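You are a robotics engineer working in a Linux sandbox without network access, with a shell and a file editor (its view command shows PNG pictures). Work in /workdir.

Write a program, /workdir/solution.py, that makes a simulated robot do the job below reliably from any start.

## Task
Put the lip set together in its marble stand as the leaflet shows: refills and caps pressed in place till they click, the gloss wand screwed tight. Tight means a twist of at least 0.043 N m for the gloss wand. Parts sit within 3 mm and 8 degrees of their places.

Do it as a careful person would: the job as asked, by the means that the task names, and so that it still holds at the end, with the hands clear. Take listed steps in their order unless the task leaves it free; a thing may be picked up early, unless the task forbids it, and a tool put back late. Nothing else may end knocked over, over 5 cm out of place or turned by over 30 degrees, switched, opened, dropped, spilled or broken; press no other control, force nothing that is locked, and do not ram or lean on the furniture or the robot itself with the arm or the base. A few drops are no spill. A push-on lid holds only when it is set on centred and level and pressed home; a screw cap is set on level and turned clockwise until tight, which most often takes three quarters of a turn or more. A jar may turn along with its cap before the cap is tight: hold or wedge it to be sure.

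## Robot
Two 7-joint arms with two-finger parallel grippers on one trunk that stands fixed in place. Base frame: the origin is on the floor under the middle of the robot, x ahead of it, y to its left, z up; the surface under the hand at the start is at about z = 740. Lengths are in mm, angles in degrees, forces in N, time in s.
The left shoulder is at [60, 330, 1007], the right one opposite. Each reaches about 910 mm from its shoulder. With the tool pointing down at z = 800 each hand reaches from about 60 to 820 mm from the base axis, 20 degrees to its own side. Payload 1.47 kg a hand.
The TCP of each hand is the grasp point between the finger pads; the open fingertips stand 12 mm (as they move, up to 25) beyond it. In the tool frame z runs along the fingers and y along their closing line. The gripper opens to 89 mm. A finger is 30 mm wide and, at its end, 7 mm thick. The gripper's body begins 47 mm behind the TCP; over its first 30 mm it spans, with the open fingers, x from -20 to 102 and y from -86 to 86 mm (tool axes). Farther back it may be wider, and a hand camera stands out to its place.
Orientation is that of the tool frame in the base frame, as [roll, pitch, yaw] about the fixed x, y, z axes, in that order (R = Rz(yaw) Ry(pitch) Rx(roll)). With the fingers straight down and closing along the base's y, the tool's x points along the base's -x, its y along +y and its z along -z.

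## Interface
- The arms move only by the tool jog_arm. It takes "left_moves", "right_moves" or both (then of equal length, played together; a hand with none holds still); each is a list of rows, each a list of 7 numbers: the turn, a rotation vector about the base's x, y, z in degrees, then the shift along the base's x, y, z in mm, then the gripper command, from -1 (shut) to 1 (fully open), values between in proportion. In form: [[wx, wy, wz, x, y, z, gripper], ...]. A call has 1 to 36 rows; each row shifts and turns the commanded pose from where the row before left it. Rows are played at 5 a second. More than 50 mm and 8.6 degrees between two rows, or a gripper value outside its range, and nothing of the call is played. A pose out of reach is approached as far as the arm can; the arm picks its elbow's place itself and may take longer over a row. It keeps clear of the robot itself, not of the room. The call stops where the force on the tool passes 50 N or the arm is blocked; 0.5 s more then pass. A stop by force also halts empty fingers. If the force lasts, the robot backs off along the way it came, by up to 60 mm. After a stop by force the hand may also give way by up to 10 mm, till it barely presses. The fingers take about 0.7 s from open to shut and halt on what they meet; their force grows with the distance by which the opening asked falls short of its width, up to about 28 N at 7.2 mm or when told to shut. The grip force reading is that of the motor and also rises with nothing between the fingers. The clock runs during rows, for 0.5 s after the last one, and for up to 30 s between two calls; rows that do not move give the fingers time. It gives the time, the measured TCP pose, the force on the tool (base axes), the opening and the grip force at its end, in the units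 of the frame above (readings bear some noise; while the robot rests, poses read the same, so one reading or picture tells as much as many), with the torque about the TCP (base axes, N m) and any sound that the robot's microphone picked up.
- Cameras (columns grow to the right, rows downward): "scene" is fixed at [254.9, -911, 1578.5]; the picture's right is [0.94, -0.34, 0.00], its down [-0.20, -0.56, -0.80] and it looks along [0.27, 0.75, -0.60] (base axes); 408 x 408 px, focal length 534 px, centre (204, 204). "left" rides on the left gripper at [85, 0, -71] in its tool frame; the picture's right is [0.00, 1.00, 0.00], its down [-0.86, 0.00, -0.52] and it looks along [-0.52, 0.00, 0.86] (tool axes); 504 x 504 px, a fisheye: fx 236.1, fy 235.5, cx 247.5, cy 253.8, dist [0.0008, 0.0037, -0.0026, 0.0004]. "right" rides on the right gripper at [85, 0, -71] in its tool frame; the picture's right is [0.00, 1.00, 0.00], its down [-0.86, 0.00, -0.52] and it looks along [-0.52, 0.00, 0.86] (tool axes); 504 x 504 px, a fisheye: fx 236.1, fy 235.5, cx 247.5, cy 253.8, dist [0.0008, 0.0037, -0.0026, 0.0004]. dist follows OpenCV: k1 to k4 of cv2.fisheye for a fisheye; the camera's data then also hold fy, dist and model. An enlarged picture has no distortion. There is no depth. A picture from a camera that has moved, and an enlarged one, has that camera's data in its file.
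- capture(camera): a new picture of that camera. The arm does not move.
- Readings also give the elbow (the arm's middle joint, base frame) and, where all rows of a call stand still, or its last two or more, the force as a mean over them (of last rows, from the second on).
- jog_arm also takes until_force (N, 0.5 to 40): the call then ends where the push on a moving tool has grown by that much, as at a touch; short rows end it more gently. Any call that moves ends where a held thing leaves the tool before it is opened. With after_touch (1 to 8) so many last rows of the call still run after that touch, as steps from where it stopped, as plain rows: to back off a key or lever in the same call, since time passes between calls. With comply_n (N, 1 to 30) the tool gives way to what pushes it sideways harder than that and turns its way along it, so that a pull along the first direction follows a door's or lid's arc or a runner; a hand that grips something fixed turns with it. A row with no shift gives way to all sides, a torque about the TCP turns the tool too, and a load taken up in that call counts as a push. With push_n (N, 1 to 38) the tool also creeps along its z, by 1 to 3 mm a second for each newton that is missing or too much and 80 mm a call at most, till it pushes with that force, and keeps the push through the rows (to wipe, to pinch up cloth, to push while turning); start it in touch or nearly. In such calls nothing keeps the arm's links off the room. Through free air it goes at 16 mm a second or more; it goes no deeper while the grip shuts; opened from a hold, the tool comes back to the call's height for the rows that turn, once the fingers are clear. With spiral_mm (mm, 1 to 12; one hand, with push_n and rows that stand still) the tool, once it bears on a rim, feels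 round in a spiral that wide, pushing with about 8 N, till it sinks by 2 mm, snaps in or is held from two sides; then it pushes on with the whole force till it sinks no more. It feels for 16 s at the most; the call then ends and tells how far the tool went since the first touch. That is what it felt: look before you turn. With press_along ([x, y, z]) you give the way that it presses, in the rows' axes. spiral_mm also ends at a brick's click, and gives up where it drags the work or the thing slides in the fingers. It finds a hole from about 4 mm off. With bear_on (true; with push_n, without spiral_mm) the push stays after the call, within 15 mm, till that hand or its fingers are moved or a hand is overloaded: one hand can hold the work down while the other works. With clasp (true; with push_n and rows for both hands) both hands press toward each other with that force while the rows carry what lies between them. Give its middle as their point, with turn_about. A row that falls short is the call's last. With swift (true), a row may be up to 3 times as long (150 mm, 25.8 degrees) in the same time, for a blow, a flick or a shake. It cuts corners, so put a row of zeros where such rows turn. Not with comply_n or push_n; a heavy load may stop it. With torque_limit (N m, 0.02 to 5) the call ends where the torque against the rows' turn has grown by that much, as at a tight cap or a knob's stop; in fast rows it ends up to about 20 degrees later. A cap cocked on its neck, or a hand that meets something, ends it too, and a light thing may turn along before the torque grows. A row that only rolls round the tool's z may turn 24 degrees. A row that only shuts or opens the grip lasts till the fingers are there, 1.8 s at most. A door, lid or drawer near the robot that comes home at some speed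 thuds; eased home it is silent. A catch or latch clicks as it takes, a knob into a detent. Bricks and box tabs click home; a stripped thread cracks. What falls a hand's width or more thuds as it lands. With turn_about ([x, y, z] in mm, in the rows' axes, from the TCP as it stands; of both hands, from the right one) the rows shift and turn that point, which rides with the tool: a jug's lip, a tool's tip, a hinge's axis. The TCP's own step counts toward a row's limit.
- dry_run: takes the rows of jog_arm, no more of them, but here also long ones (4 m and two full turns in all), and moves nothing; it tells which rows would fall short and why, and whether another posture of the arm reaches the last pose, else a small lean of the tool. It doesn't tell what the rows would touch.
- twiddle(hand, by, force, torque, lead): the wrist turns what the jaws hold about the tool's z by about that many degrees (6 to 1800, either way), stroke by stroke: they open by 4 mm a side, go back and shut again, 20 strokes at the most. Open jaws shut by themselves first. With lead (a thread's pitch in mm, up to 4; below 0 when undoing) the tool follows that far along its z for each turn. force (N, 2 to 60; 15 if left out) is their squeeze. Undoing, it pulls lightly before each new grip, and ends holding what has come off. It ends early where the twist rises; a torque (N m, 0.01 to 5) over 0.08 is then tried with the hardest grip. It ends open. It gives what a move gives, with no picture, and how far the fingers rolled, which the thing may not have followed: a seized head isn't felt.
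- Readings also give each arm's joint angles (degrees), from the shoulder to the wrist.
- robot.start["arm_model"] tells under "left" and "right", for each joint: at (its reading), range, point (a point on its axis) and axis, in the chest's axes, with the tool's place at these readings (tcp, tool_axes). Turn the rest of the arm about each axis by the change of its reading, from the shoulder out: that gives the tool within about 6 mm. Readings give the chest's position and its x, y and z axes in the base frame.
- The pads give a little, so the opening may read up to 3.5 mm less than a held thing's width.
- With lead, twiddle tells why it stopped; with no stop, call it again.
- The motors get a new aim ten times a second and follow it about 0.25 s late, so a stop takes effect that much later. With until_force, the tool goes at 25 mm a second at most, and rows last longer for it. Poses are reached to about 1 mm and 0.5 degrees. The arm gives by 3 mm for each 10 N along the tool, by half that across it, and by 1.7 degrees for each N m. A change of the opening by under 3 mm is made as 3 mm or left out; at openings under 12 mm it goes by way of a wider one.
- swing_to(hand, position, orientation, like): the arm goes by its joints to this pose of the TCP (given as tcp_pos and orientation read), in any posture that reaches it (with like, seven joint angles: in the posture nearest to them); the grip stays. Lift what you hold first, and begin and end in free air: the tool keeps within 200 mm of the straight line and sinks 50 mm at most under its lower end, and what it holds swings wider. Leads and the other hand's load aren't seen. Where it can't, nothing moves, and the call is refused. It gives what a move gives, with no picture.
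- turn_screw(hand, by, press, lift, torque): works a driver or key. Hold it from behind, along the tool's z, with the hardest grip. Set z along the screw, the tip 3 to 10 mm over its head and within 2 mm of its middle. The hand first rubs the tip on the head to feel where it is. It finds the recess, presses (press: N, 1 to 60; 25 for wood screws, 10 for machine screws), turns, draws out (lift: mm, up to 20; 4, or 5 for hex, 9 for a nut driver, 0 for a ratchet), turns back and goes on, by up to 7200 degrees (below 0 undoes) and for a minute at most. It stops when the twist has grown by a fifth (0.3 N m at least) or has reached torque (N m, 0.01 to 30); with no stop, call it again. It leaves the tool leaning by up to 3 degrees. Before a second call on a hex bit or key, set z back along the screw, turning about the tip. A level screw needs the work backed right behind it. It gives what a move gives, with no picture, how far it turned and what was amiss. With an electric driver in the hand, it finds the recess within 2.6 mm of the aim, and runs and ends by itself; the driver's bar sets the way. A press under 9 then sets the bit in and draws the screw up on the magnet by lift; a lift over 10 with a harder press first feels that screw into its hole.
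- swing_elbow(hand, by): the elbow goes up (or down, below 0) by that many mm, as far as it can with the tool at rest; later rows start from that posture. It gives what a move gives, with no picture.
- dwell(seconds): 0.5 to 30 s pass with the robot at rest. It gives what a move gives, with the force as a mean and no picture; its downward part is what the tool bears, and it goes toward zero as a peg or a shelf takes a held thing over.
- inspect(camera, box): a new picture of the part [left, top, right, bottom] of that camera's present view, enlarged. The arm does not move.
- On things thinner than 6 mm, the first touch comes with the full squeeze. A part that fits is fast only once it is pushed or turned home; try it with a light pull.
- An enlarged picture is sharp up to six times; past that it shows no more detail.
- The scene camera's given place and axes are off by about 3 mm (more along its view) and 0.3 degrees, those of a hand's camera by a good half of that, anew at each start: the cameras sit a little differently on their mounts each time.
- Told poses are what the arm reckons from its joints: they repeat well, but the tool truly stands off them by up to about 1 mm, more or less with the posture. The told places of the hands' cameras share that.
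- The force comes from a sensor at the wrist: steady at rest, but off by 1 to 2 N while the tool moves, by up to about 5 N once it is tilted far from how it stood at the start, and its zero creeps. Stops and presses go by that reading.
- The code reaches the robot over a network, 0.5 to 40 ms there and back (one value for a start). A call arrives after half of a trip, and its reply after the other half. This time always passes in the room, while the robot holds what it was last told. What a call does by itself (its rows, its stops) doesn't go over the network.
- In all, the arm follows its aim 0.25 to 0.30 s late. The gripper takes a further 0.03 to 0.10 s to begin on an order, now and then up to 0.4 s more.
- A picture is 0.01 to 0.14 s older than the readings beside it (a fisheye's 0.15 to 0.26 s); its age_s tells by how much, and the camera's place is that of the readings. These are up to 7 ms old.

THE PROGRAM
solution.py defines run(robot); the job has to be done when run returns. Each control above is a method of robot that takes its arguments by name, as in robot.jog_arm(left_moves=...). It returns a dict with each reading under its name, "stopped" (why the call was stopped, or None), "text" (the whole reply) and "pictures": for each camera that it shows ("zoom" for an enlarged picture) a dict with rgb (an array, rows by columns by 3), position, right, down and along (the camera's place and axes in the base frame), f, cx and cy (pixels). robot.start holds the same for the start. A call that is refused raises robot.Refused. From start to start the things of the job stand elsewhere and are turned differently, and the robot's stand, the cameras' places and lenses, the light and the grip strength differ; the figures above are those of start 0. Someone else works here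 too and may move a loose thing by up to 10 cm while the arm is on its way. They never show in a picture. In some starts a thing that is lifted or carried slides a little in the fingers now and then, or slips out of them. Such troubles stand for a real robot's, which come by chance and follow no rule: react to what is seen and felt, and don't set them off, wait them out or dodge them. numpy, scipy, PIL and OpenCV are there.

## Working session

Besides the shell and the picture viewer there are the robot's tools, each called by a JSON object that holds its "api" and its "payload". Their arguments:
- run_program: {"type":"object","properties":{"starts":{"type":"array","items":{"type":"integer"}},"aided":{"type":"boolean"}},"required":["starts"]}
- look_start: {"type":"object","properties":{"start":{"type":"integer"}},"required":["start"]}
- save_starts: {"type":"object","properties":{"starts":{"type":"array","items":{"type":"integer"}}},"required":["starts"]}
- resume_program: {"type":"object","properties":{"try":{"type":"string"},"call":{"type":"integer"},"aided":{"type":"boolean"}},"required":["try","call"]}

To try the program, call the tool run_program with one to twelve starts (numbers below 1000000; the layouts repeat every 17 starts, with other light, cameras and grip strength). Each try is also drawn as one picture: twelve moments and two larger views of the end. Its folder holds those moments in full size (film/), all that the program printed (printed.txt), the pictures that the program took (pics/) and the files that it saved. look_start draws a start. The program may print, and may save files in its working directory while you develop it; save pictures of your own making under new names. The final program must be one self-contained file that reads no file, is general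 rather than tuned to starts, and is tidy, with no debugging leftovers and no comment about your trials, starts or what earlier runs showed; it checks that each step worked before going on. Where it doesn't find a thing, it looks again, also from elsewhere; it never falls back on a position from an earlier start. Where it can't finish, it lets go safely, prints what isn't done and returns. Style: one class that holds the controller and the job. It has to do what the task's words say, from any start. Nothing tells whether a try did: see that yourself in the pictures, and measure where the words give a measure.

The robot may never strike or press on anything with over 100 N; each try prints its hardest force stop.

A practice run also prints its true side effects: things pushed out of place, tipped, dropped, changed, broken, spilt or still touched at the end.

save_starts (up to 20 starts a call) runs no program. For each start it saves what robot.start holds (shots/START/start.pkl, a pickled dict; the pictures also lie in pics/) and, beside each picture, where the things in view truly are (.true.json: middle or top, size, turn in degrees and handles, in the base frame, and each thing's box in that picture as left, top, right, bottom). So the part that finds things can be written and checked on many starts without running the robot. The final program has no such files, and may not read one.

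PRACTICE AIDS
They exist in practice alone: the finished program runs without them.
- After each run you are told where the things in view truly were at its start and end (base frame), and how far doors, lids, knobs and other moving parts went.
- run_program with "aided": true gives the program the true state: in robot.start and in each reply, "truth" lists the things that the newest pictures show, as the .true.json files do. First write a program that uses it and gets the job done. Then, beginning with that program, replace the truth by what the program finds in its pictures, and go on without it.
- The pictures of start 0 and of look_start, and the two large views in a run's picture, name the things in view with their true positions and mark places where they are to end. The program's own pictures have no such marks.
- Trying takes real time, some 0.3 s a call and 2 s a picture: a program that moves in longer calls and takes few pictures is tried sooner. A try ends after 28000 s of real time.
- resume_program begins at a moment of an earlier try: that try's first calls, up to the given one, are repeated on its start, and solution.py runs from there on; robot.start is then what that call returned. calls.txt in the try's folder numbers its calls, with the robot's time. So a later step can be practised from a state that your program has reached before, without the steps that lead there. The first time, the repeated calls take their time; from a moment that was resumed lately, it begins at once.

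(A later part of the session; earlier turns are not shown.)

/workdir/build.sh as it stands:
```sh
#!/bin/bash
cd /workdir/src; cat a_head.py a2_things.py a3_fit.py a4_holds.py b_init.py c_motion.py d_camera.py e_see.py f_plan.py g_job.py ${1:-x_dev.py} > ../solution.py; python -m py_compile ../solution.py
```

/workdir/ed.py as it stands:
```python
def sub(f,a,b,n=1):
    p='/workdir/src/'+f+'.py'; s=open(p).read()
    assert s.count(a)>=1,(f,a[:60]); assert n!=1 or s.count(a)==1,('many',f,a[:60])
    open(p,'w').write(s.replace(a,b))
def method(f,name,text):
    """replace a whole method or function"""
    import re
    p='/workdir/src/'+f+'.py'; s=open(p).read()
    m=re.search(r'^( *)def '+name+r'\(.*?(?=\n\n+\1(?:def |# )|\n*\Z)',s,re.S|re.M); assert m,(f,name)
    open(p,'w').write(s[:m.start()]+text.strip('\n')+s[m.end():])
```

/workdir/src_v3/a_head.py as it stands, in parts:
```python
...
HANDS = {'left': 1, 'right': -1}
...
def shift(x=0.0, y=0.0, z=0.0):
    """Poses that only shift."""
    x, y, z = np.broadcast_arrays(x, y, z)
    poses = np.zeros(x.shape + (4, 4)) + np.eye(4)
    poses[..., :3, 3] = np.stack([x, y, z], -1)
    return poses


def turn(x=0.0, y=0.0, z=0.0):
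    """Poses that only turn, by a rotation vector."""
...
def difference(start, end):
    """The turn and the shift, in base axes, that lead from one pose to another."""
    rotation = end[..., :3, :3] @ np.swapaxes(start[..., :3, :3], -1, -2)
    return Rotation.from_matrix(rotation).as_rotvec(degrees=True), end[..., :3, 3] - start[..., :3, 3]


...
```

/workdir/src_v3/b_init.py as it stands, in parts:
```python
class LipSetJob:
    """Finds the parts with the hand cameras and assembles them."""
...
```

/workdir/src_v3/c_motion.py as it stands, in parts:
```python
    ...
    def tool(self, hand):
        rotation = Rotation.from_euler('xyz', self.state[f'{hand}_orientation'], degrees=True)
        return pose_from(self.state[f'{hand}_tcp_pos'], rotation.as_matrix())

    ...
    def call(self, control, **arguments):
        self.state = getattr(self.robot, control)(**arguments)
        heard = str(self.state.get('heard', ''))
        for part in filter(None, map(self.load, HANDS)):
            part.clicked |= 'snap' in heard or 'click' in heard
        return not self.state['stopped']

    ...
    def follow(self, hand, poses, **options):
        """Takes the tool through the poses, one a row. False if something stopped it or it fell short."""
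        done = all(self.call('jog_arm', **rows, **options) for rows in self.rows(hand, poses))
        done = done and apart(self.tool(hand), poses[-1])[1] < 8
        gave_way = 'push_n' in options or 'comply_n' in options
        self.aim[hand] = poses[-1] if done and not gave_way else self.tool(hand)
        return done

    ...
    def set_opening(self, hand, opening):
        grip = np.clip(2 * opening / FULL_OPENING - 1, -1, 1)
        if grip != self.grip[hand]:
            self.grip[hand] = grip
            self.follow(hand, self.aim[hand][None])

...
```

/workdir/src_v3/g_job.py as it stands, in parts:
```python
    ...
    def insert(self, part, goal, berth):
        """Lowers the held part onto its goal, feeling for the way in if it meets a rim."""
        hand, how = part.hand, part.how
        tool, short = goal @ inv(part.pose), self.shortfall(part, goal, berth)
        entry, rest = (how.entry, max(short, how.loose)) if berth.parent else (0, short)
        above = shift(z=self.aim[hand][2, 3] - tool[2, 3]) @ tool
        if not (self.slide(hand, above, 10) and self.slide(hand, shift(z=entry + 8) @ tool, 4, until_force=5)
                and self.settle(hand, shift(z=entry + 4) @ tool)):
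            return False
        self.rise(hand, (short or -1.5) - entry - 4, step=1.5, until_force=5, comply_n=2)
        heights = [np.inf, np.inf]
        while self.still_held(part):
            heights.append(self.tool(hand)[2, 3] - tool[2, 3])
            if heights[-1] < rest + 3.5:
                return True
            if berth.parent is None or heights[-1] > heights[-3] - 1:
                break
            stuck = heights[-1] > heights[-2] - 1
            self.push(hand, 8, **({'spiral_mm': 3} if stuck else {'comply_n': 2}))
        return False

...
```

{"api": "run_program", "payload": {"starts": [18,37,204,208,212,214,216,218,219,220], "aided": true}}

```text
start 18: the program ran to its end; ended at 939 s after 661 calls; force stops 0; side effects: none; picture: runs/027_start18/film.png
truly, at the start (base frame, mm): marble lipstick stand middle [436.0, -58.0, 753.0], turned 131.0 degrees; lipstick case middle [669.0, 357.0, 762.0], turned -45.0 degrees; lipstick case middle [583.0, 255.0, 762.0], turned 95.0 degrees; lip gloss tube middle [595.0, -5.0, 772.0], turned 93.0 degrees; lipstick refill middle [681.0, -241.0, 778.0], turned -117.0 degrees; square lipstick cap middle [652.0, 176.0, 752.0], turned 179.0 degrees; lipstick refill middle [701.0, -202.0, 778.0], turned -117.0 degrees; square lipstick cap middle [591.0, 364.0, 752.0], turned 91.0 degrees; gloss wand middle [656.0, -291.0, 799.0], turned -117.0 degrees; refill holder middle [678.0, -249.0, 771.0], turned -117.0 degrees
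truly, at the end (base frame, mm): marble lipstick stand middle [382.0, -99.0, 753.0], turned 124.0 degrees; lipstick case middle [412.0, -142.0, 770.0], turned -146.0 degrees; lipstick case middle [551.0, 380.0, 753.0], turned -162.0 degrees; lip gloss tube middle [353.0, -56.0, 780.0], turned 35.0 degrees; square lipstick cap middle [412.0, -142.0, 806.0], turned 34.0 degrees; square lipstick cap middle [562.0, 346.0, 753.0], turned 20.0 degrees; gloss wand middle [656.0, -291.0, 799.0], turned -117.0 degrees
Not done: pink case, pink cap, wand

start 37: the program ran to its end; ended at 731 s after 479 calls; force stops 0; side effects: none; picture: runs/027_start37/film.png
truly, at the start (base frame, mm): marble lipstick stand middle [639.0, 45.0, 753.0], turned 158.0 degrees; lipstick case middle [543.0, 254.0, 762.0], turned -39.0 degrees; lipstick case middle [455.0, 13.0, 762.0], turned -100.0 degrees; lip gloss tube middle [658.0, -284.0, 772.0], turned 48.0 degrees; lipstick refill middle [514.0, -249.0, 778.0], turned -128.0 degrees; square lipstick cap middle [759.0, 155.0, 752.0], turned -27.0 degrees; lipstick refill middle [541.0, -214.0, 778.0], turned -128.0 degrees; square lipstick cap middle [583.0, 163.0, 752.0], turned -89.0 degrees; gloss wand middle [480.0, -293.0, 799.0], turned -128.0 degrees; refill holder middle [510.0, -255.0, 771.0], turned -128.0 degrees
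truly, at the end (base frame, mm): marble lipstick stand middle [640.0, 45.0, 753.0], turned 158.0 degrees; lipstick case middle [688.0, 25.0, 770.0], turned -22.0 degrees; lipstick case middle [640.0, 45.0, 770.0], turned -112.0 degrees; lip gloss tube middle [592.0, 65.0, 780.0], turned 69.0 degrees; square lipstick cap middle [688.0, 25.0, 806.0], turned 157.0 degrees; square lipstick cap middle [640.0, 45.0, 806.0], turned 158.0 degrees; gloss wand middle [592.0, 65.0, 802.0], turned 54.0 degrees; refill holder middle [510.0, -255.0, 771.0], turned -128.0 degrees

start 204: the program ran to its end; ended at 823 s after 553 calls; force stops 0; side effects: none; picture: runs/027_start204/film.png
truly, at the start (base frame, mm): marble lipstick stand middle [520.0, 128.0, 753.0], turned 40.0 degrees; lipstick case middle [780.0, -71.0, 762.0], turned -34.0 degrees; lipstick case middle [644.0, 331.0, 762.0], turned 54.0 degrees; lip gloss tube middle [779.0, 12.0, 772.0], turned -103.0 degrees; lipstick refill middle [607.0, -211.0, 778.0], turned -124.0 degrees; square lipstick cap middle [674.0, 189.0, 752.0], turned 85.0 degrees; lipstick refill middle [632.0, -175.0, 778.0], turned -124.0 degrees; square lipstick cap middle [686.0, -90.0, 752.0], turned 64.0 degrees; gloss wand middle [576.0, -258.0, 799.0], turned -124.0 degrees; refill holder middle [603.0, -218.0, 771.0], turned -124.0 degrees
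truly, at the end (base frame, mm): marble lipstick stand middle [520.0, 128.0, 753.0], turned 40.0 degrees; lipstick case middle [481.0, 94.0, 770.0], turned 40.0 degrees; lipstick case middle [520.0, 128.0, 770.0], turned 40.0 degrees; lip gloss tube middle [560.0, 161.0, 780.0], turned -52.0 degrees; square lipstick cap middle [481.0, 94.0, 806.0], turned 39.0 degrees; square lipstick cap middle [520.0, 128.0, 806.0], turned -50.0 degrees; gloss wand middle [560.0, 161.0, 802.0], turned 128.0 degrees

start 208: the program ran to its end; ended at 724 s after 485 calls; force stops 0; side effects: none; picture: runs/027_start208/film.png
truly, at the start (base frame, mm): marble lipstick stand middle [384.0, 66.0, 753.0], turned 25.0 degrees; lipstick case middle [485.0, 192.0, 762.0], turned -89.0 degrees; lipstick case middle [783.0, 399.0, 762.0], turned -76.0 degrees; lip gloss tube middle [676.0, 274.0, 772.0], turned -90.0 degrees; lipstick refill middle [643.0, -36.0, 778.0], turned -62.0 degrees; square lipstick cap middle [620.0, 317.0, 752.0], turned 130.0 degrees; lipstick refill middle [622.0, 3.0, 778.0], turned -62.0 degrees; square lipstick cap middle [497.0, 339.0, 752.0], turned 55.0 degrees; gloss wand middle [669.0, -85.0, 799.0], turned -62.0 degrees; refill holder middle [646.0, -43.0, 771.0], turned -62.0 degrees; lip set leaflet middle [826.0, 43.0, 873.0], turned -91.0 degrees
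truly, at the end (base frame, mm): marble lipstick stand middle [384.0, 66.0, 753.0], turned 25.0 degrees; lipstick case middle [337.0, 43.0, 770.0], turned -155.0 degrees; lipstick case middle [384.0, 65.0, 770.0], turned -155.0 degrees; lip gloss tube middle [431.0, 88.0, 780.0], turned -154.0 degrees; lipstick refill middle [337.0, 43.0, 790.0], turned 11.0 degrees; square lipstick cap middle [337.0, 43.0, 806.0], turned -65.0 degrees; lipstick refill middle [384.0, 65.0, 790.0], turned -94.0 degrees; square lipstick cap middle [384.0, 65.0, 806.0], turned 25.0 degrees; gloss wand middle [431.0, 88.0, 802.0], turned 119.0 degrees

start 212: the program ran to its end; ended at 844 s after 561 calls; force stops 0; side effects: none; picture: runs/027_start212/film.png
truly, at the start (base frame, mm): marble lipstick stand middle [629.0, 183.0, 753.0], turned -57.0 degrees; lipstick case middle [558.0, 44.0, 762.0], turned 164.0 degrees; lipstick case middle [746.0, 71.0, 762.0], turned 143.0 degrees; lip gloss tube middle [659.0, -325.0, 772.0], turned -169.0 degrees; lipstick refill middle [546.0, -141.0, 778.0], turned -68.0 degrees; square lipstick cap middle [715.0, 333.0, 752.0], turned -164.0 degrees; lipstick refill middle [529.0, -101.0, 778.0], turned -68.0 degrees; square lipstick cap middle [501.0, 267.0, 752.0], turned -49.0 degrees; gloss wand middle [567.0, -193.0, 799.0], turned -68.0 degrees; refill holder middle [549.0, -149.0, 771.0], turned -68.0 degrees
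truly, at the end (base frame, mm): marble lipstick stand middle [629.0, 183.0, 753.0], turned -57.0 degrees; lipstick case middle [601.0, 227.0, 770.0], turned -147.0 degrees; lipstick case middle [630.0, 183.0, 770.0], turned 124.0 degrees; lip gloss tube middle [658.0, 140.0, 780.0], turned -147.0 degrees; lipstick refill middle [601.0, 227.0, 790.0], turned -72.0 degrees; square lipstick cap middle [601.0, 227.0, 806.0], turned -147.0 degrees; lipstick refill middle [630.0, 183.0, 790.0], turned -11.0 degrees; square lipstick cap middle [630.0, 183.0, 806.0], turned -146.0 degrees; gloss wand middle [658.0, 140.0, 802.0], turned 166.0 degrees

start 214: the program ran to its end; ended at 953 s after 604 calls; force stops 0; side effects: none; picture: runs/027_start214/film.png
truly, at the start (base frame, mm): marble lipstick stand middle [776.0, 270.0, 753.0], turned 55.0 degrees; lipstick case middle [867.0, 394.0, 762.0], turned -126.0 degrees; lipstick case middle [588.0, 167.0, 762.0], turned -30.0 degrees; lip gloss tube middle [507.0, 184.0, 772.0], turned -116.0 degrees; lipstick refill middle [694.0, -84.0, 778.0], turned -94.0 degrees; square lipstick cap middle [597.0, 336.0, 752.0], turned -28.0 degrees; lipstick refill middle [697.0, -40.0, 778.0], turned -94.0 degrees; square lipstick cap middle [771.0, 56.0, 752.0], turned -99.0 degrees; gloss wand middle [690.0, -140.0, 799.0], turned -94.0 degrees
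truly, at the end (base frame, mm): marble lipstick stand middle [777.0, 270.0, 753.0], turned 55.0 degrees; lipstick case middle [747.0, 227.0, 770.0], turned -124.0 degrees; lipstick case middle [777.0, 270.0, 770.0], turned -35.0 degrees; lip gloss tube middle [807.0, 313.0, 780.0], turned -37.0 degrees; lipstick refill middle [747.0, 227.0, 790.0], turned -64.0 degrees; square lipstick cap middle [747.0, 227.0, 806.0], turned -124.0 degrees; lipstick refill middle [777.0, 270.0, 790.0], turned -50.0 degrees; square lipstick cap middle [777.0, 270.0, 806.0], turned 145.0 degrees; gloss wand middle [807.0, 313.0, 802.0], turned 128.0 degrees

start 216: the program ran to its end; ended at 894 s after 598 calls; force stops 0; side effects: none; picture: runs/027_start216/film.png
truly, at the start (base frame, mm): marble lipstick stand middle [645.0, -66.0, 753.0], turned 10.0 degrees; lipstick case middle [427.0, 258.0, 762.0], turned 111.0 degrees; lipstick case middle [723.0, 300.0, 762.0], turned -81.0 degrees; lip gloss tube middle [594.0, 47.0, 772.0], turned -30.0 degrees; lipstick refill middle [642.0, -249.0, 778.0], turned -60.0 degrees; square lipstick cap middle [520.0, 151.0, 752.0], turned -46.0 degrees; lipstick refill middle [620.0, -211.0, 778.0], turned -60.0 degrees; square lipstick cap middle [719.0, 95.0, 752.0], turned 175.0 degrees; gloss wand middle [670.0, -298.0, 799.0], turned -60.0 degrees; refill holder middle [646.0, -256.0, 771.0], turned -60.0 degrees
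truly, at the end (base frame, mm): marble lipstick stand middle [645.0, -66.0, 753.0], turned 10.0 degrees; lipstick case middle [594.0, -75.0, 770.0], turned 10.0 degrees; lipstick case middle [646.0, -66.0, 770.0], turned -80.0 degrees; lip gloss tube middle [697.0, -57.0, 780.0], turned -82.0 degrees; square lipstick cap middle [594.0, -75.0, 806.0], turned -80.0 degrees; square lipstick cap middle [646.0, -66.0, 806.0], turned 100.0 degrees; gloss wand middle [697.0, -57.0, 802.0], turned 147.0 degrees

start 218: the program ran to its end; ended at 857 s after 566 calls; force stops 0; side effects: none; picture: runs/027_start218/film.png
truly, at the start (base frame, mm): marble lipstick stand middle [580.0, 42.0, 753.0], turned 152.0 degrees; lipstick case middle [489.0, 276.0, 762.0], turned 179.0 degrees; lipstick case middle [713.0, 13.0, 762.0], turned 66.0 degrees; lip gloss tube middle [802.0, -8.0, 772.0], turned -176.0 degrees; lipstick refill middle [708.0, -296.0, 778.0], turned -114.0 degrees; square lipstick cap middle [591.0, 219.0, 752.0], turned -77.0 degrees; lipstick refill middle [727.0, -256.0, 778.0], turned -114.0 degrees; square lipstick cap middle [740.0, -71.0, 752.0], turned -9.0 degrees; gloss wand middle [685.0, -347.0, 799.0], turned -114.0 degrees; refill holder middle [705.0, -303.0, 771.0], turned -114.0 degrees
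truly, at the end (base frame, mm): marble lipstick stand middle [581.0, 42.0, 753.0], turned 152.0 degrees; lipstick case middle [627.0, 17.0, 770.0], turned 152.0 degrees; lipstick case middle [581.0, 42.0, 770.0], turned 62.0 degrees; lip gloss tube middle [535.0, 66.0, 780.0], turned -117.0 degrees; square lipstick cap middle [627.0, 17.0, 806.0], turned 152.0 degrees; square lipstick cap middle [581.0, 42.0, 806.0], turned 152.0 degrees; gloss wand middle [535.0, 66.0, 802.0], turned -14.0 degrees

start 219: the program ran to its end; ended at 802 s after 537 calls; force stops 0; side effects: none; picture: runs/027_start219/film.png
truly, at the start (base frame, mm): marble lipstick stand middle [405.0, 272.0, 753.0], turned -50.0 degrees; lipstick case middle [749.0, 197.0, 762.0], turned -48.0 degrees; lipstick case middle [681.0, 167.0, 762.0], turned -68.0 degrees; lip gloss tube middle [745.0, -94.0, 772.0], turned -73.0 degrees; lipstick refill middle [564.0, 9.0, 778.0], turned -62.0 degrees; square lipstick cap middle [557.0, 368.0, 752.0], turned 148.0 degrees; lipstick refill middle [544.0, 47.0, 778.0], turned -62.0 degrees; square lipstick cap middle [678.0, -27.0, 752.0], turned -58.0 degrees; gloss wand middle [591.0, -41.0, 799.0], turned -62.0 degrees; refill holder middle [568.0, 2.0, 771.0], turned -62.0 degrees
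truly, at the end (base frame, mm): marble lipstick stand middle [406.0, 272.0, 753.0], turned -50.0 degrees; lipstick case middle [373.0, 311.0, 770.0], turned 40.0 degrees; lipstick case middle [406.0, 271.0, 770.0], turned -50.0 degrees; lip gloss tube middle [439.0, 232.0, 780.0], turned -49.0 degrees; lipstick refill middle [373.0, 311.0, 790.0], turned -95.0 degrees; square lipstick cap middle [373.0, 311.0, 806.0], turned 40.0 degrees; lipstick refill middle [406.0, 271.0, 790.0], turned -80.0 degrees; square lipstick cap middle [406.0, 271.0, 806.0], turned 40.0 degrees; gloss wand middle [439.0, 232.0, 802.0], turned -154.0 degrees

start 220: the program ran to its end; ended at 756 s after 496 calls; force stops 0; side effects: none; picture: runs/027_start220/film.png
truly, at the start (base frame, mm): marble lipstick stand middle [594.0, 10.0, 753.0], turned -56.0 degrees; lipstick case middle [376.0, 14.0, 762.0], turned -131.0 degrees; lipstick case middle [546.0, 225.0, 762.0], turned 37.0 degrees; lip gloss tube middle [721.0, -96.0, 772.0], turned 108.0 degrees; lipstick refill middle [637.0, -227.0, 778.0], turned -58.0 degrees; square lipstick cap middle [548.0, 437.0, 752.0], turned -130.0 degrees; lipstick refill middle [614.0, -190.0, 778.0], turned -58.0 degrees; square lipstick cap middle [716.0, 37.0, 752.0], turned 78.0 degrees; gloss wand middle [666.0, -275.0, 799.0], turned -58.0 degrees; refill holder middle [641.0, -234.0, 771.0], turned -58.0 degrees; lip set leaflet middle [861.0, 28.0, 873.0], turned -90.0 degrees
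truly, at the end (base frame, mm): marble lipstick stand middle [594.0, 10.0, 753.0], turned -56.0 degrees; lipstick case middle [565.0, 53.0, 770.0], turned -146.0 degrees; lipstick case middle [595.0, 10.0, 770.0], turned 34.0 degrees; lip gloss tube middle [623.0, -33.0, 780.0], turned 126.0 degrees; square lipstick cap middle [565.0, 53.0, 806.0], turned -146.0 degrees; square lipstick cap middle [595.0, 10.0, 806.0], turned -146.0 degrees; gloss wand middle [623.0, -33.0, 802.0], turned 126.0 degrees
```

```bash
cd /workdir && python brief.py 027 1500
```

```text
027_start18 | bcase: Pl18/0/0 carry!@87 SLIP@87 recognise stand!@108 Pr76/60/30 | pcase: Pl18/0/0 | tube: Pl4/0/0 | rrefi: Pr13/0/0/17 | prefi: Pr13/0/0/17 | bcap: Pl23/15/75/10 | pcap: Pl19/15/75 spiral@451+snap spiral@452 ins!@452[ 8.3 3.8 -1.5] refit pink case!@460 FOLLOW@464 refit pink case!@472 FOLLOW@476 refit pink case!@484 recognise stand!@488 FOLLOW@488 | pcase: recognise pink case!@521 recognise pink case!@537 carry!@581 SLIP@581 recognise pink case!@596 recognise pink case!@608 recognise pink case!@628 recognise pink case!@634 recognise pink case!@654 recognise pink case!@660 locate!@660 install!@660 install!@660 | grip 28.6 END 939
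027_start37 | bcase: Pl25/0/0 | pcase: Pl18/0/0 | tube: Pr4/0/0 | rrefi: Pr23/15/15/17 | prefi: Pr18/0/0/17 | bcap: Pl27/45/45 spiral@341/10 | pcap: Pl22/15/75/10 | wand: Pr4/0/0 ins tw539 | bcap: | pcap: | grip 28.6 END 731
027_start204 | bcase: Pr57/30/30 | pcase: Pl17/0/0 | tube: Pl17/30/30 | rrefi: Pr12/0/0/17 | prefi: Pr12/0/0/17 | bcap: Pl24/30/60/10 | pcap: Pr24/30/60/10 | wand: Pr8/15/15 ins . . . . . . . . . s s s s | bcap: | pcap: | grip 28.5 END 823
027_start208 | bcase: Pl17/0/0 | pcase: Pl31/15/15 | tube: Pl4/0/0 | rrefi: Pr15/0/0/17 | prefi: Pr12/0/0/17 | bcap: Pl29/30/60/10 | pcap: Pl23/30/60/10 | wand: Pr6/0/0 ins tw525 | bcap: | pcap: | grip 27.6 END 724
027_start212 | bcase: Pl17/0/0 | pcase: Pl30/15/15 | tube: Pr13/15/15 | rrefi: Pl15/0/0 spiral@247/17 | prefi: Pl12/0/0/17 | bcap: DET | bcase: Pl25/30/60/10 | pcap: Pl25/15/75/14 | wand: Pl11/15/15 ins!@496[ 14.8 0.7 -56.6] SLIP@496 Pl2/0/0 tw529 | bcap: | pcap: | grip 28.7 END 844
027_start214 | bcase: Pl56/75/75 | pcase: Pl30/15/15 | tube: Pl13/15/15 | rrefi: Pl28/30/30/17 | prefi: Pl22/15/15/17 | bcap: Pl20/15/75 spiral@347/14 | pcap: noplan NO-DETOUR noplan NO-DETOUR DET | pcase: Pl25/15/75/14 | wand: Pl15/30/30 ins Pl10/15/15 . . . . . . . s s s s | bcap: | pcap: | grip 28.7 END 953
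027_start216 | bcase: Pl19/0/0 | pcase: Pl29/15/15 | tube: Pr9/15/15 | rrefi: Pr11/0/0 spiral@240/17 | prefi: Pr11/0/0/17 | bcap: Pr23/30/60/10 | pcap: DET | pcase: Pl23/15/75/14 | wand: Pr7/15/15 ins!@491[-21.7 0.1 -79.5] SLIP@491 Pr7/15/15 . . . . . . . s s s s | bcap: | pcap: | grip 28.5 END 894
027_start218 | bcase: Pl18/0/0 | pcase: Pl30/15/15 | tube: Pl18/45/45 | rrefi: Pr12/0/0/17 | prefi: Pr12/0/0/17 | bcap: Pl23/30/60/14 | pcap: Pr24/30/60/14 | wand: Pr3/0/0 carry!@445 SLIP@445 recognise wand!@452 | tube: Pr26/15/75 ins Pr2/0/0 tw523 | bcap: | pcap: | grip 28.4 END 857
027_start219 | bcase: Pl31/15/15 | pcase: Pl20/0/0 | tube: Pr9/15/15 | rrefi: Pl20/0/0 spiral@248/17 | prefi: Pl13/0/0/17 | bcap: Pl31/30/60/10 | pcap: DET | pcase: Pl22/30/60/10 | wand: Pl4/0/0 ins tw540 | bcap: | pcap: | grip 23.6 END 802
027_start220 | bcase: Pl17/0/0 | pcase: Pl17/0/0 | tube: Pr8/15/15 | rrefi: Pr12/0/0/17 | prefi: Pr11/0/0/17 | bcap: Pl21/15/75/14 | pcap: Pr29/30/60/10 | wand: Pr3/0/0 ins tw515 | bcap: | pcap: | grip 28.5 END 756
```

View /workdir/runs/027_start18/film.png

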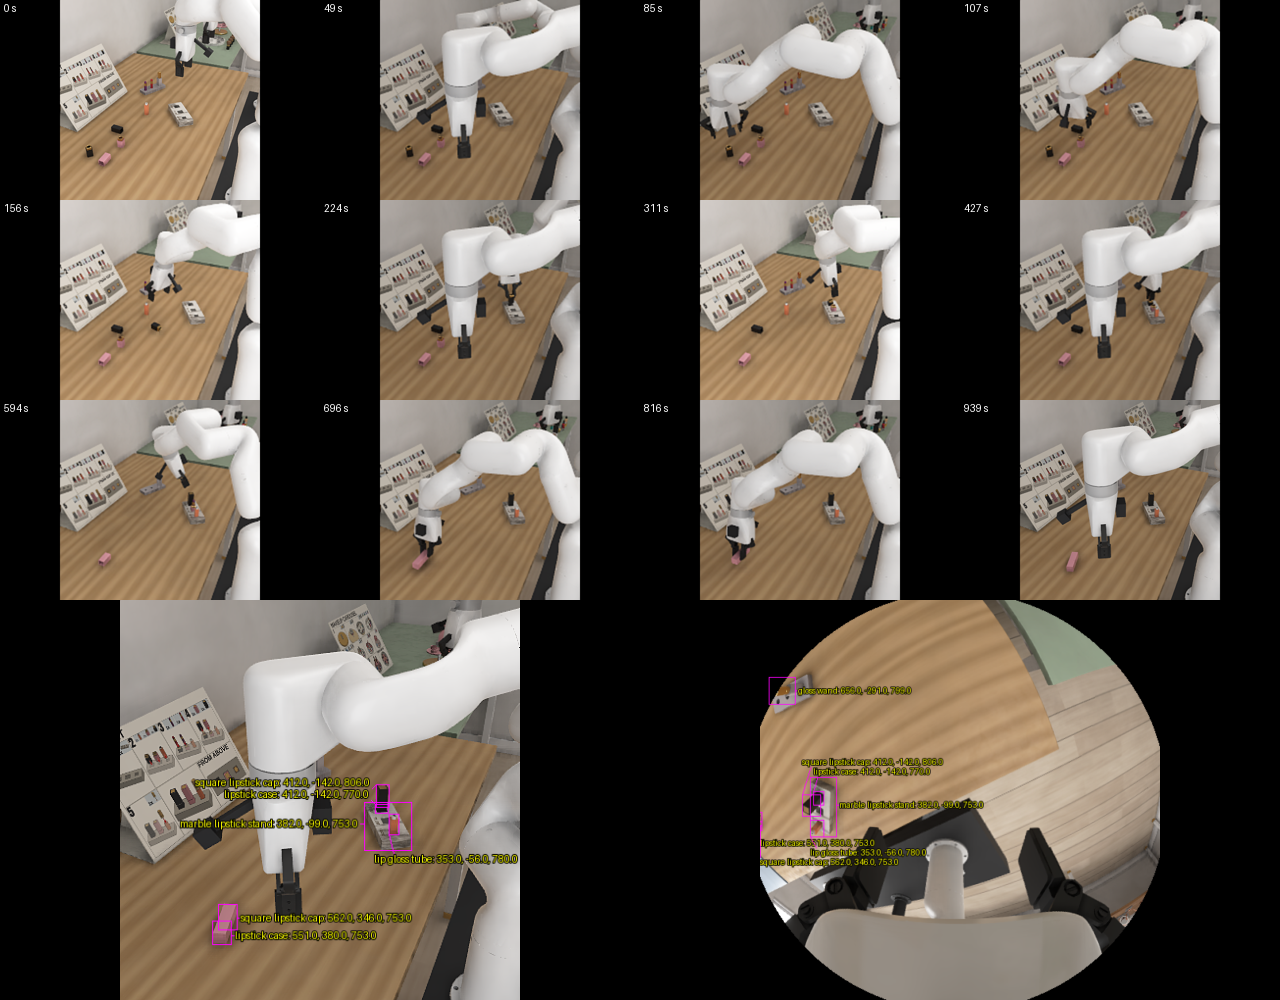

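```bash
cd /workdir && cat seg.sh; ./seg.sh 027_start18 425 500 230
```

```text
#!/bin/bash
# seg.sh run from to
awk -v a=$2 -v b=$3 '$2>=a && $2<=b' /workdir/runs/$1/log.txt | grep -v '{$' | sed 's/  */ /g; s/the commanded pose is now.*//' | cut -c1-${4:-200}
 614 427 refit pink cap left True [1.00/1.00/0.9] moved [ 0.2 -0.7 -0. ] -> [592. 362.5 753. ] lean 90.0 in None err [ 1. -1.5 1. ] tilt 90
 619 430 refit pink cap left True [0.95/0.99/0.9] moved [-0.2 0. -0.3] -> [591.8 362.6 752.7] lean 90.0 in None err [ 0.8 -1.4 0.7] tilt 90
 625 435 } take pink cap True
 625 435 lookout pink cap offset [ 0. 100. 61.8] tilt 75 cam up cpu 0.2
 634 441 refit pink cap left True [0.99/0.44/0.0] moved [-0.1 -0.2 0. ] -> [383. -1.8 868.1] lean 0.2 in left err [-1. -0.8 0.1] tilt 0
 635 443 refit pink case left True [0.88/0.68/0.1] moved [ 0.1 -0.1 0.4] -> [ 383.9 -102.3 770.7] lean 0.2 in stand err [-0.1 -1.3 0.7] tilt 0
 645 449 > jog_arm {'comply_n': 2} [400.6, -91.3, 829.2] F [-1.0, -1.2, 1.4] T [0.08, -0.05, -0.29] w 24.8 g 27.7 the force on the tool changed by as much as was asked; the c 
 648 450 > jog_arm {'push_n': 8, 'comply_n': 2} [400.4, -91.2, 828.7] F [-0.5, -0.8, 7.7] T [0.0, 0.07, -0.29] w 24.8 g 27.9 
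 651 451 > jog_arm {'push_n': 8, 'spiral_mm': 3} [401.0, -90.4, 828.0] F [-1.9, -1.9, -0.5] T [0.03, -0.01, -0.25] w 24.8 g 27.9 it sank and bears again, or is held from two sides; the comm {'the left tool went since the first tou
 659 452 > jog_arm {'push_n': 8, 'spiral_mm': 3} [397.9, -87.3, 828.0] F [-2.8, 1.4, 0.8] T [0.26, 0.21, -0.34] w 25.2 g 27.9 it sank and bears again, or is held from two sides; the comm {'the left tool went since the first touch'
 659 452 } insert pink cap False off goal (tool axes) [ 8.3 3.8 -1.5] base [-2.7 3.1 8.3]
 659 452 lookout pink cap offset [ 40. 100. 61.4] tilt 75 cam up cpu 0.2
 665 458 refit pink cap left True [0.36/0.04/-0.1 0.89/0.51/0.0] moved [ 0.7 0.5 -7.4] -> [425.4 -3. 861.5] lean 1.1 in left err [ 0.4 -1. 1.5] tilt 2
 666 460 refit pink case left False [0.19/-0.59/-0.3 0.31/-0.60/-0.4] moved [0. 0. 0.] -> [ 383.9 -102.3 770.7] lean 0.2 in stand err [-28.1 39.7 0.7] tilt 0
 668 462 guesses stand [array([ 378., -102., 753.])]
 669 464 recognise stand True [0.81/0.90/0.5] moved [ 3.6 -0.2 -0.9] -> [ 381.8 -101.7 752.1] lean 0.2 in None err [-0.2 -2.7 -0.9] tilt 0
 669 464 } follow_up stand left None
 669 464 lookout pink cap offset [100. 80. 61.4] tilt 76 cam up cpu 0.2
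 674 470 refit pink cap left True [0.92/0.41/0.0] moved [-0. 0.2 -0.4] -> [483.1 -22.6 867.2] lean 0.7 in left err [ 0.1 -0.6 1.2] tilt 1
 675 472 refit pink case left False [0.40/-0.95/-0.5 0.37/-0.12/-0.6] moved [0. 0. 0.] -> [ 382. -101.7 769.6] lean 0.1 in stand err [-30. 40.3 -0.4] tilt 0
 676 474 guesses stand [array([378., -99., 753.]), array([398., -38., 753.])]
 678 476 recognise stand True [0.91/0.87/0.5] moved [ 3.8 -1.4 0.9] -> [ 382. -100.1 753.9] lean 0.2 in None err [-0. -1.1 0.9] tilt 0
 678 476 } follow_up stand left None
 678 476 lookout pink cap offset [ 80. -40. 61.5] tilt 76 cam up cpu 0.2
 683 482 refit pink cap left True [0.96/0.49/0.0] moved [-0.2 0. 0.6] -> [ 463.4 -140.9 869.5] lean 1.1 in left err [-0.6 -0.9 0.5] tilt 1
 684 484 refit pink case left False [0.19/-0.86/-0.1 0.36/-0.12/0.2] moved [0. 0. 0.] -> [ 382.2 -100.1 771.4] lean 0.2 in stand err [-29.8 41.9 1.4] tilt 0
 686 486 guesses stand [array([379., -96., 753.])]
 687 488 recognise stand False [0.47/0.58/0.5] moved [0. 0. 0.] -> [379.1 -95.6 753. ] lean 0.0 in None err [-2.9 3.4 0. ] tilt 0
 687 488 } follow_up stand left None
 687 488 } deliver pink cap None
 687 488 lookout pink cap offset [ 0. 0. 13.5] tilt 14 cam down cpu 0.0
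 696 494 refit pink cap left True [0.95/0.97/0.9] moved [-0.1 0.5 0.1] -> [592.5 362.3 767.3] lean 89.3 in left err [ 0.5 -1.7 0.3] tilt 89
 702 500 > jog_arm {'comply_n': 2} [591.5, 342.6, 772.8] F [-0.4, -0.7, 2.1] T [0.18, 0.05, 0.02] w 24.8 g 28.3 
 702 500 } insert pink cap True off goal (tool axes) [ 0. -0.1 0.5] base [ 0.1 0.1 -0.5]
 702 500 } deliver pink cap 
```

```bash
cd /workdir && ./seg.sh 027_start18 449 452 500; echo; grep -h "spiral_mm" runs/02[4-7]_*/log.txt | sed 's/  */ /g; s/the commanded pose is now[^{]*//' | cut -c1-330; cat sh.py
```

```text
 645 449 > jog_arm {'comply_n': 2} [400.6, -91.3, 829.2] F [-1.0, -1.2, 1.4] T [0.08, -0.05, -0.29] w 24.8 g 27.7 the force on the tool changed by as much as was asked; the c 
 648 450 > jog_arm {'push_n': 8, 'comply_n': 2} [400.4, -91.2, 828.7] F [-0.5, -0.8, 7.7] T [0.0, 0.07, -0.29] w 24.8 g 27.9 
 651 451 > jog_arm {'push_n': 8, 'spiral_mm': 3} [401.0, -90.4, 828.0] F [-1.9, -1.9, -0.5] T [0.03, -0.01, -0.25] w 24.8 g 27.9 it sank and bears again, or is held from two sides; the comm {'the left tool went since the first touch': [0.6, 0.6, -0.9], 'heard': 'snap'}
 659 452 > jog_arm {'push_n': 8, 'spiral_mm': 3} [397.9, -87.3, 828.0] F [-2.8, 1.4, 0.8] T [0.26, 0.21, -0.34] w 25.2 g 27.9 it sank and bears again, or is held from two sides; the comm {'the left tool went since the first touch': [-3.2, 3.6, 0.5]}
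 659 452 } insert pink cap False off goal (tool axes) [ 8.3 3.8 -1.5] base [-2.7 3.1 8.3]
 659 452 lookout pink cap offset [ 40. 100. 61.4] tilt 75 cam up cpu 0.2

 395 254 > jog_arm {'push_n': 8, 'spiral_mm': 3} [477.3, 93.5, 821.7] F [4.2, -2.2, 9.4] T [-0.13, -0.15, 0.0] w 14.1 g 28.3 {'the right tool went since the first touch': [-3.9, -0.5, -0.4]}
 467 307 > jog_arm {'push_n': 8, 'spiral_mm': 3} [520.0, 127.0, 822.4] F [-1.1, 0.0, 0.8] T [-0.05, 0.04, -0.01] w 14.1 g 28.0 it sank and bears again, or is held from two sides; the comm {'the right tool went since the first touch': [-1.0, -1.9, -33.2]}
 424 291 > jog_arm {'push_n': 8, 'spiral_mm': 3} [600.9, -19.3, 822.3] F [-0.4, 0.2, 1.3] T [0.01, -0.05, 0.0] w 14.0 g 28.5 it sank and bears again, or is held from two sides; the comm {'the right tool went since the first touch': [-3.4, -3.4, 0.7]}
 725 477 > jog_arm {'push_n': 8, 'spiral_mm': 3} [600.4, 5.0, 818.8] F [-0.9, -0.1, 2.5] T [0.06, 0.08, -0.03] w 24.7 g 27.6 it sank and bears again, or is held from two sides; the comm {'the left tool went since the first touch': [-1.5, 3.1, -9.7], 'heard': 'snap'}
 380 248 > jog_arm {'push_n': 8, 'spiral_mm': 3} [583.8, 35.2, 821.7] F [-1.2, -6.7, 9.0] T [-0.24, 0.17, 0.0] w 13.6 g 27.9 {'the right tool went since the first touch': [-5.8, 0.5, -0.1]}
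 354 242 > jog_arm {'push_n': 8, 'spiral_mm': 3} [593.9, -76.7, 821.4] F [-0.6, 0.1, 1.0] T [-0.01, -0.04, 0.0] w 14.0 g 27.9 it sank and bears again, or is held from two sides; the comm {'the right tool went since the first touch': [-1.9, -0.9, -33.1]}
 424 296 > jog_arm {'push_n': 8, 'spiral_mm': 3} [435.7, -58.7, 822.6] F [0.8, -0.4, 0.8] T [0.04, 0.11, 0.02] w 14.0 g 28.1 it sank and bears again, or is held from two sides; the comm {'the right tool went since the first touch': [-1.5, -0.7, -32.4]}
 826 544 > jog_arm {'push_n': 8, 'spiral_mm': 3} [739.2, -268.4, 850.9] F [-0.4, -2.4, 10.0] T [-0.23, -0.05, -0.02] w 18.8 g 27.7 {'the right tool went since the first touch': [-2.8, 0.1, -4.3]}
 424 305 > jog_arm {'push_n': 8, 'spiral_mm': 3} [580.1, 42.0, 821.4] F [-0.3, -0.8, 0.1] T [0.12, -0.01, 0.02] w 14.0 g 24.7 it sank and bears again, or is held from two sides; the comm {'the right tool went since the first touch': [-1.3, -0.8, -32.7]}
 589 412 > jog_arm {'push_n': 8, 'spiral_mm': 3} [591.1, 60.4, 820.4] F [-0.7, 0.7, 3.7] T [0.09, 0.0, 0.02] w 24.8 g 24.8 it sank and bears again, or is held from two sides; the comm {'the left tool went since the first touch': [-0.4, 2.9, -8.5]}
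 365 245 > jog_arm {'push_n': 8, 'spiral_mm': 3} [594.5, -75.9, 822.6] F [-0.3, -0.1, 0.8] T [-0.02, 0.0, 0.0] w 13.9 g 22.0 it sank and bears again, or is held from two sides; the comm {'the right tool went since the first touch': [-0.9, 0.1, -32.5]}
 402 279 > jog_arm {'push_n': 8, 'spiral_mm': 3} [470.8, -97.4, 823.2] F [0.0, -0.9, 0.9] T [0.05, 0.11, 0.02] w 14.0 g 28.5 it sank and bears again, or is held from two sides; the comm {'the right tool went since the first touch': [-0.8, -1.4, -32.8]}
 772 536 > jog_arm {'push_n': 8, 'spiral_mm': 3} [488.5, -85.5, 831.1] F [-2.4, -1.6, 7.4] T [0.02, 0.17, -0.24] w 24.8 g 27.8 {'the left tool went since the first touch': [1.0, 0.9, 0.1]}
 555 378 > jog_arm {'push_n': 8, 'spiral_mm': 3} [670.9, 33.6, 822.2] F [-1.1, -0.4, 0.8] T [0.14, 0.03, 0.12] w 24.8 g 27.7 it sank and bears again, or is held from two sides; the comm {'the left tool went since the first touch': [-0.7, 0.5, -8.0]}
 359 247 > jog_arm {'push_n': 8, 'spiral_mm': 3} [337.6, 43.2, 822.3] F [0.1, -0.3, 0.5] T [0.0, 0.07, 0.01] w 14.0 g 28.4 it sank and bears again, or is held from two sides; the comm {'the right tool went since the first touch': [-1.1, -1.2, -32.6]}
 513 339 > jog_arm {'push_n': 8, 'spiral_mm': 3} [406.8, 271.6, 823.4] F [-0.1, 0.6, 1.3] T [-0.07, 0.03, 0.0] w 14.0 g 25.0 it sank and bears again, or is held from two sides; the comm {'the left tool went since the first touch': [-1.6, 0.6, -32.9]}
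 651 451 > jog_arm {'push_n': 8, 'spiral_mm': 3} [401.0, -90.4, 828.0] F [-1.9, -1.9, -0.5] T [0.03, -0.01, -0.25] w 24.8 g 27.9 it sank and bears again, or is held from two sides; the comm {'the left tool went since the first touch': [0.6, 0.6, -0.9], 'heard': 'snap'}
 659 452 > jog_arm {'push_n': 8, 'spiral_mm': 3} [397.9, -87.3, 828.0] F [-2.8, 1.4, 0.8] T [0.26, 0.21, -0.34] w 25.2 g 27.9 it sank and bears again, or is held from two sides; the comm {'the left tool went since the first touch': [-3.2, 3.6, 0.5]}
 365 247 > jog_arm {'push_n': 8, 'spiral_mm': 3} [600.8, 226.6, 822.1] F [-0.2, -0.4, 1.6] T [0.06, 0.02, 0.01] w 14.1 g 28.5 it sank and bears again, or is held from two sides; the comm {'the left tool went since the first touch': [-1.4, 0.6, -32.7]}
 527 347 > jog_arm {'push_n': 8, 'spiral_mm': 3} [735.6, 209.6, 819.5] F [0.3, 0.5, 3.9] T [-0.08, 0.14, 0.11] w 24.8 g 28.2 it sank and bears again, or is held from two sides; the comm {'the left tool went since the first touch': [-2.0, -0.5, -8.5]}
 356 240 > jog_arm {'push_n': 8, 'spiral_mm': 3} [594.2, -77.0, 822.3] F [-0.1, -0.1, 1.1] T [0.05, 0.07, 0.0] w 13.9 g 27.6 it sank and bears again, or is held from two sides; the comm {'the right tool went since the first touch': [-1.6, -1.8, -33.1]}
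 375 248 > jog_arm {'push_n': 8, 'spiral_mm': 3} [372.3, 311.7, 822.3] F [-0.3, -0.2, 0.8] T [0.0, 0.04, 0.02] w 14.1 g 23.2 it sank and bears again, or is held from two sides; the comm {'the left tool went since the first touch': [-1.0, 0.0, -32.7]}
 494 341 > jog_arm {'push_n': 8, 'spiral_mm': 3} [671.4, 35.7, 826.0] F [-0.5, -0.1, 1.5] T [0.11, 0.03, 0.05] w 24.8 g 28.0 it sank and bears again, or is held from two sides; the comm {'the left tool went since the first touch': [1.8, 3.3, -7.6]}
import sys,glob,numpy as np
from PIL import Image,ImageDraw
# usage: sh.py run:call[,call..] ...   tiles the overlays of those fits
tiles=[]
for a in sys.argv[1:]:
    run,calls=a.split(':')
    for c in calls.split(','):
        fs=sorted(glob.glob(f'/workdir/runs/{run}/fit_{int(c):04d}_*.jpg'))
        if not fs:
            from rp import numbered
            fs=[numbered('/workdir/runs/'+run)[int(c)]]
        for f in fs:
            im=Image.open(f).convert('RGB'); n=round(im.width/im.height)
            for i in range(n):
                t=im.crop((i*im.height,0,(i+1)*im.height,im.height)).resize((380,380),Image.LANCZOS); ImageDraw.Draw(t).text((3,3),run+' '+c,fill=(0,0,255)); tiles.append(t)
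W=min(4,len(tiles)); H=-(-len(tiles)//W); S=Image.new('RGB',(380*W,380*H))
for i,t in enumerate(tiles): S.paste(t,(380*(i%W),380*(i//W)))
S.save('/workdir/pics/m1.png')
```

```bash
cd /workdir && python - <<'E'
from ed import *
sub('g_job',"            if heights[-1] < rest + 3.5:\n","            if part.clicked or heights[-1] < rest + 3.5:\n")
E
cat src/x_screw.py; ls runs/027_start204 | grep -v fit_ ; ./seg.sh 027_start204 480 540 260 | grep -v refit | head -60
```

```text
def run(robot):
    j=LipSetJob.__new__(LipSetJob); j.robot=robot; j.state=robot.start; j.sounds=[]; h='right'
    j.aim={h:j.tool(h)}; j.grip={h:0.0}
    np.set_printoptions(precision=2,suppress=True)
    axis=j.tool(h)[:3,3]
    def about(a): return shift(*axis)@turn(z=a)@shift(*-axis)
    def show(t): print(t,'%.1f'%j.state[h+'_orientation'][2],j.state[h+'_wrist_torque'][2],j.state.get('heard',''),end=' | ')
    j.set_opening(h,0); j.call('dwell',seconds=1); show('shut')
    for step,n in ((2.,8),(-2.,8),(-4.,22)):
      print()
      for k in range(n):
        j.follow(h,about(step)[None]@j.aim[h]); a=j.state.get('heard',''); j.call('dwell',seconds=1); show(a)
calls.txt
film
film.png
log.txt
pics
printed.txt
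solution.py
 704 480 > jog_arm {'torque_limit': 0.05} [556.2, 162.4, 850.6] F [-1.8, -0.5, 0.3] T [0.08, 0.13, 0.03] w 19.2 g 27.6 
 714 484 > jog_arm {'torque_limit': 0.05} [556.3, 161.8, 849.9] F [-1.6, 0.1, 0.7] T [0.22, 0.05, 0.06] w 18.9 g 27.7 
 724 488 > jog_arm {'torque_limit': 0.05} [556.2, 161.4, 850.5] F [-1.4, 0.6, 0.1] T [0.18, 0.04, 0.05] w 19.2 g 28.5 
 736 492 > jog_arm {'torque_limit': 0.05} [556.4, 160.9, 850.7] F [-1.5, 1.1, 0.6] T [0.16, 0.07, 0.05] w 19.2 g 27.2 
 745 496 > jog_arm {'torque_limit': 0.05} [556.5, 160.8, 850.7] F [-1.9, 0.6, 0.5] T [0.24, 0.13, 0.06] w 18.9 g 28.0 
 753 500 > jog_arm {'torque_limit': 0.05} [556.3, 158.6, 850.1] F [-0.7, 0.1, 0.7] T [0.2, 0.07, 0.05] w 19.2 g 27.8 the torque grew by the amount asked; the commanded pose is n 
 764 504 > jog_arm {'torque_limit': 0.09} [556.1, 158.5, 850.6] F [-0.2, -0.2, 0.7] T [0.15, -0.04, 0.07] w 18.9 g 28.3 the torque grew by the amount asked; the commanded pose is n 
 769 508 > jog_arm {'torque_limit': 0.09} [555.8, 157.9, 850.9] F [0.0, -0.1, 1.0] T [0.07, 0.04, 0.11] w 18.9 g 27.8 the torque grew by the amount asked; the commanded pose is n 
 773 512 > jog_arm {'torque_limit': 0.09} [556.2, 158.0, 850.9] F [0.3, 0.3, 0.5] T [-0.04, 0.07, 0.07] w 18.9 g 27.8 the torque grew by the amount asked; the commanded pose is n 
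 774 513 } screw_aslant wand True
 774 513 } fasten wand True
 776 515 let_go wand None
 790 528 recognise stand True [0.93/0.97/0.5] moved [-0.2 -0.5 0.3] -> [519. 127.3 753.6] lean 0.3 in None err [-1. -0.7 0.6] tilt 0
 790 528 recognise wand True [0.93/0.93/0.5] moved [-0.2 0.3 -0.2] -> [559.1 160.8 801.8] lean 0.3 in tube err [-0.9 -0.2 -0.2] tilt 0
 790 528 } locate wand True
 790 528 } install wand True
 802 538 recognise stand True [0.83/0.97/0.5] moved [ 0.2 0.2 -0.3] -> [519.2 127.5 753.3] lean 0.3 in None err [-0.8 -0.5 0.3] tilt 0
 802 538 recognise black cap True [0.92/0.77/1.0] moved [ 0. -0.1 -0.1] -> [479.8 94. 806.4] lean 0.1 in black case err [-1.2 0. 0.4] tilt 0
 802 538 } locate black cap True
 802 538 } install black cap True
```

```bash
cd /workdir && cat > src/x_undo.py <<'E'


def run(robot):
    j=LipSetJob.__new__(LipSetJob); j.robot=robot; j.state=robot.start; j.things={}
    h=min(HANDS,key=lambda n:j.state[n+'_tcp_pos'][2])
    j.aim={h:j.tool(h)}; j.grip={h:-1.0}
    np.set_printoptions(precision=2,suppress=True)
    shot=robot.capture(camera=h)
    axis=np.array(next(t['centre'] for t in shot['truth'] if 'wand' in t['name']),float)
    def about(a): return shift(*axis)@turn(z=a)@shift(*-axis)
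    def twist():
        j.call('dwell',seconds=1); F=np.array(j.state[h+'_force']); T=np.array(j.state[h+'_wrist_torque'])
        return T[2]+np.cross((j.tool(h)[:3,3]-axis)/1000,F)[2]
    print('held %.3f'%twist()); j.set_opening(h,28); print('open %.3f'%twist())
    j.set_opening(h,0); print('shut %.3f'%twist()); s=j.tool(h)
    for k in range(14):
        j.follow(h,about(2.0)[None]@j.aim[h]); t=twist(); print('%.0f:%.3f'%(difference(s,j.tool(h))[0][2],t),end=' ')
    j.set_opening(h,28); print('open %.3f'%twist())
E
./build.sh x_undo.py; grep -n "torque_limit" runs/027_start21[46]/log.txt | tail -1 | cut -c1-80;  grep "torque_limit" runs/027_start214/log.txt | tail -1 | cut -c1-80; sed -n 510,516p runs/027_start204/calls.txt | cut -c1-150
```

```text
runs/027_start216/log.txt:296:  850  561       > jog_arm {'torque_limit': 0.09} 
  898  563       > jog_arm {'torque_limit': 0.09} [803.3, 308.8, 849.7] F [0.5, 
510 770.5 s jog_arm
511 771.5 s jog_arm
512 772.7 s jog_arm
513 773.6 s jog_arm
514 774.6 s jog_arm
515 776.0 s jog_arm
516 777.1 s jog_arm
```

{"api": "resume_program", "payload": {"try": "027_start204", "call": 512, "aided": true}}

```text
start 204: the program ran to its end; ended at 814 s after 36 calls; force stops 0; side effects: none; picture: runs/028_start204/film.png
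truly, at the start (base frame, mm): marble lipstick stand middle [520.0, 128.0, 753.0], turned 40.0 degrees; lipstick case middle [780.0, -71.0, 762.0], turned -34.0 degrees; lipstick case middle [644.0, 331.0, 762.0], turned 54.0 degrees; lip gloss tube middle [779.0, 12.0, 772.0], turned -103.0 degrees; lipstick refill middle [607.0, -211.0, 778.0], turned -124.0 degrees; square lipstick cap middle [674.0, 189.0, 752.0], turned 85.0 degrees; lipstick refill middle [632.0, -175.0, 778.0], turned -124.0 degrees; square lipstick cap middle [686.0, -90.0, 752.0], turned 64.0 degrees; gloss wand middle [576.0, -258.0, 799.0], turned -124.0 degrees; refill holder middle [603.0, -218.0, 771.0], turned -124.0 degrees
truly, at the end (base frame, mm): marble lipstick stand middle [520.0, 128.0, 753.0], turned 40.0 degrees; lipstick case middle [481.0, 94.0, 770.0], turned 40.0 degrees; lipstick case middle [520.0, 128.0, 770.0], turned 40.0 degrees; lip gloss tube middle [560.0, 161.0, 780.0], turned -49.0 degrees; lipstick refill middle [481.0, 94.0, 790.0], turned -124.0 degrees; square lipstick cap middle [481.0, 94.0, 806.0], turned 39.0 degrees; lipstick refill middle [520.0, 128.0, 790.0], turned -65.0 degrees; square lipstick cap middle [520.0, 128.0, 806.0], turned -50.0 degrees; gloss wand middle [560.0, 161.0, 802.0], turned 155.0 degrees; refill holder middle [603.0, -218.0, 771.0], turned -124.0 degrees; lip set leaflet middle [972.0, -9.0, 873.0], turned -85.0 degrees
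held 0.068
open 0.020
shut 0.019
2:0.031 4:-0.032 6:-0.040 8:-0.028 10:-0.029 12:-0.044 14:-0.031 16:-0.016 18:-0.030 20:-0.006 22:0.003 24:0.009 26:0.022 28:0.052 open 0.053
```

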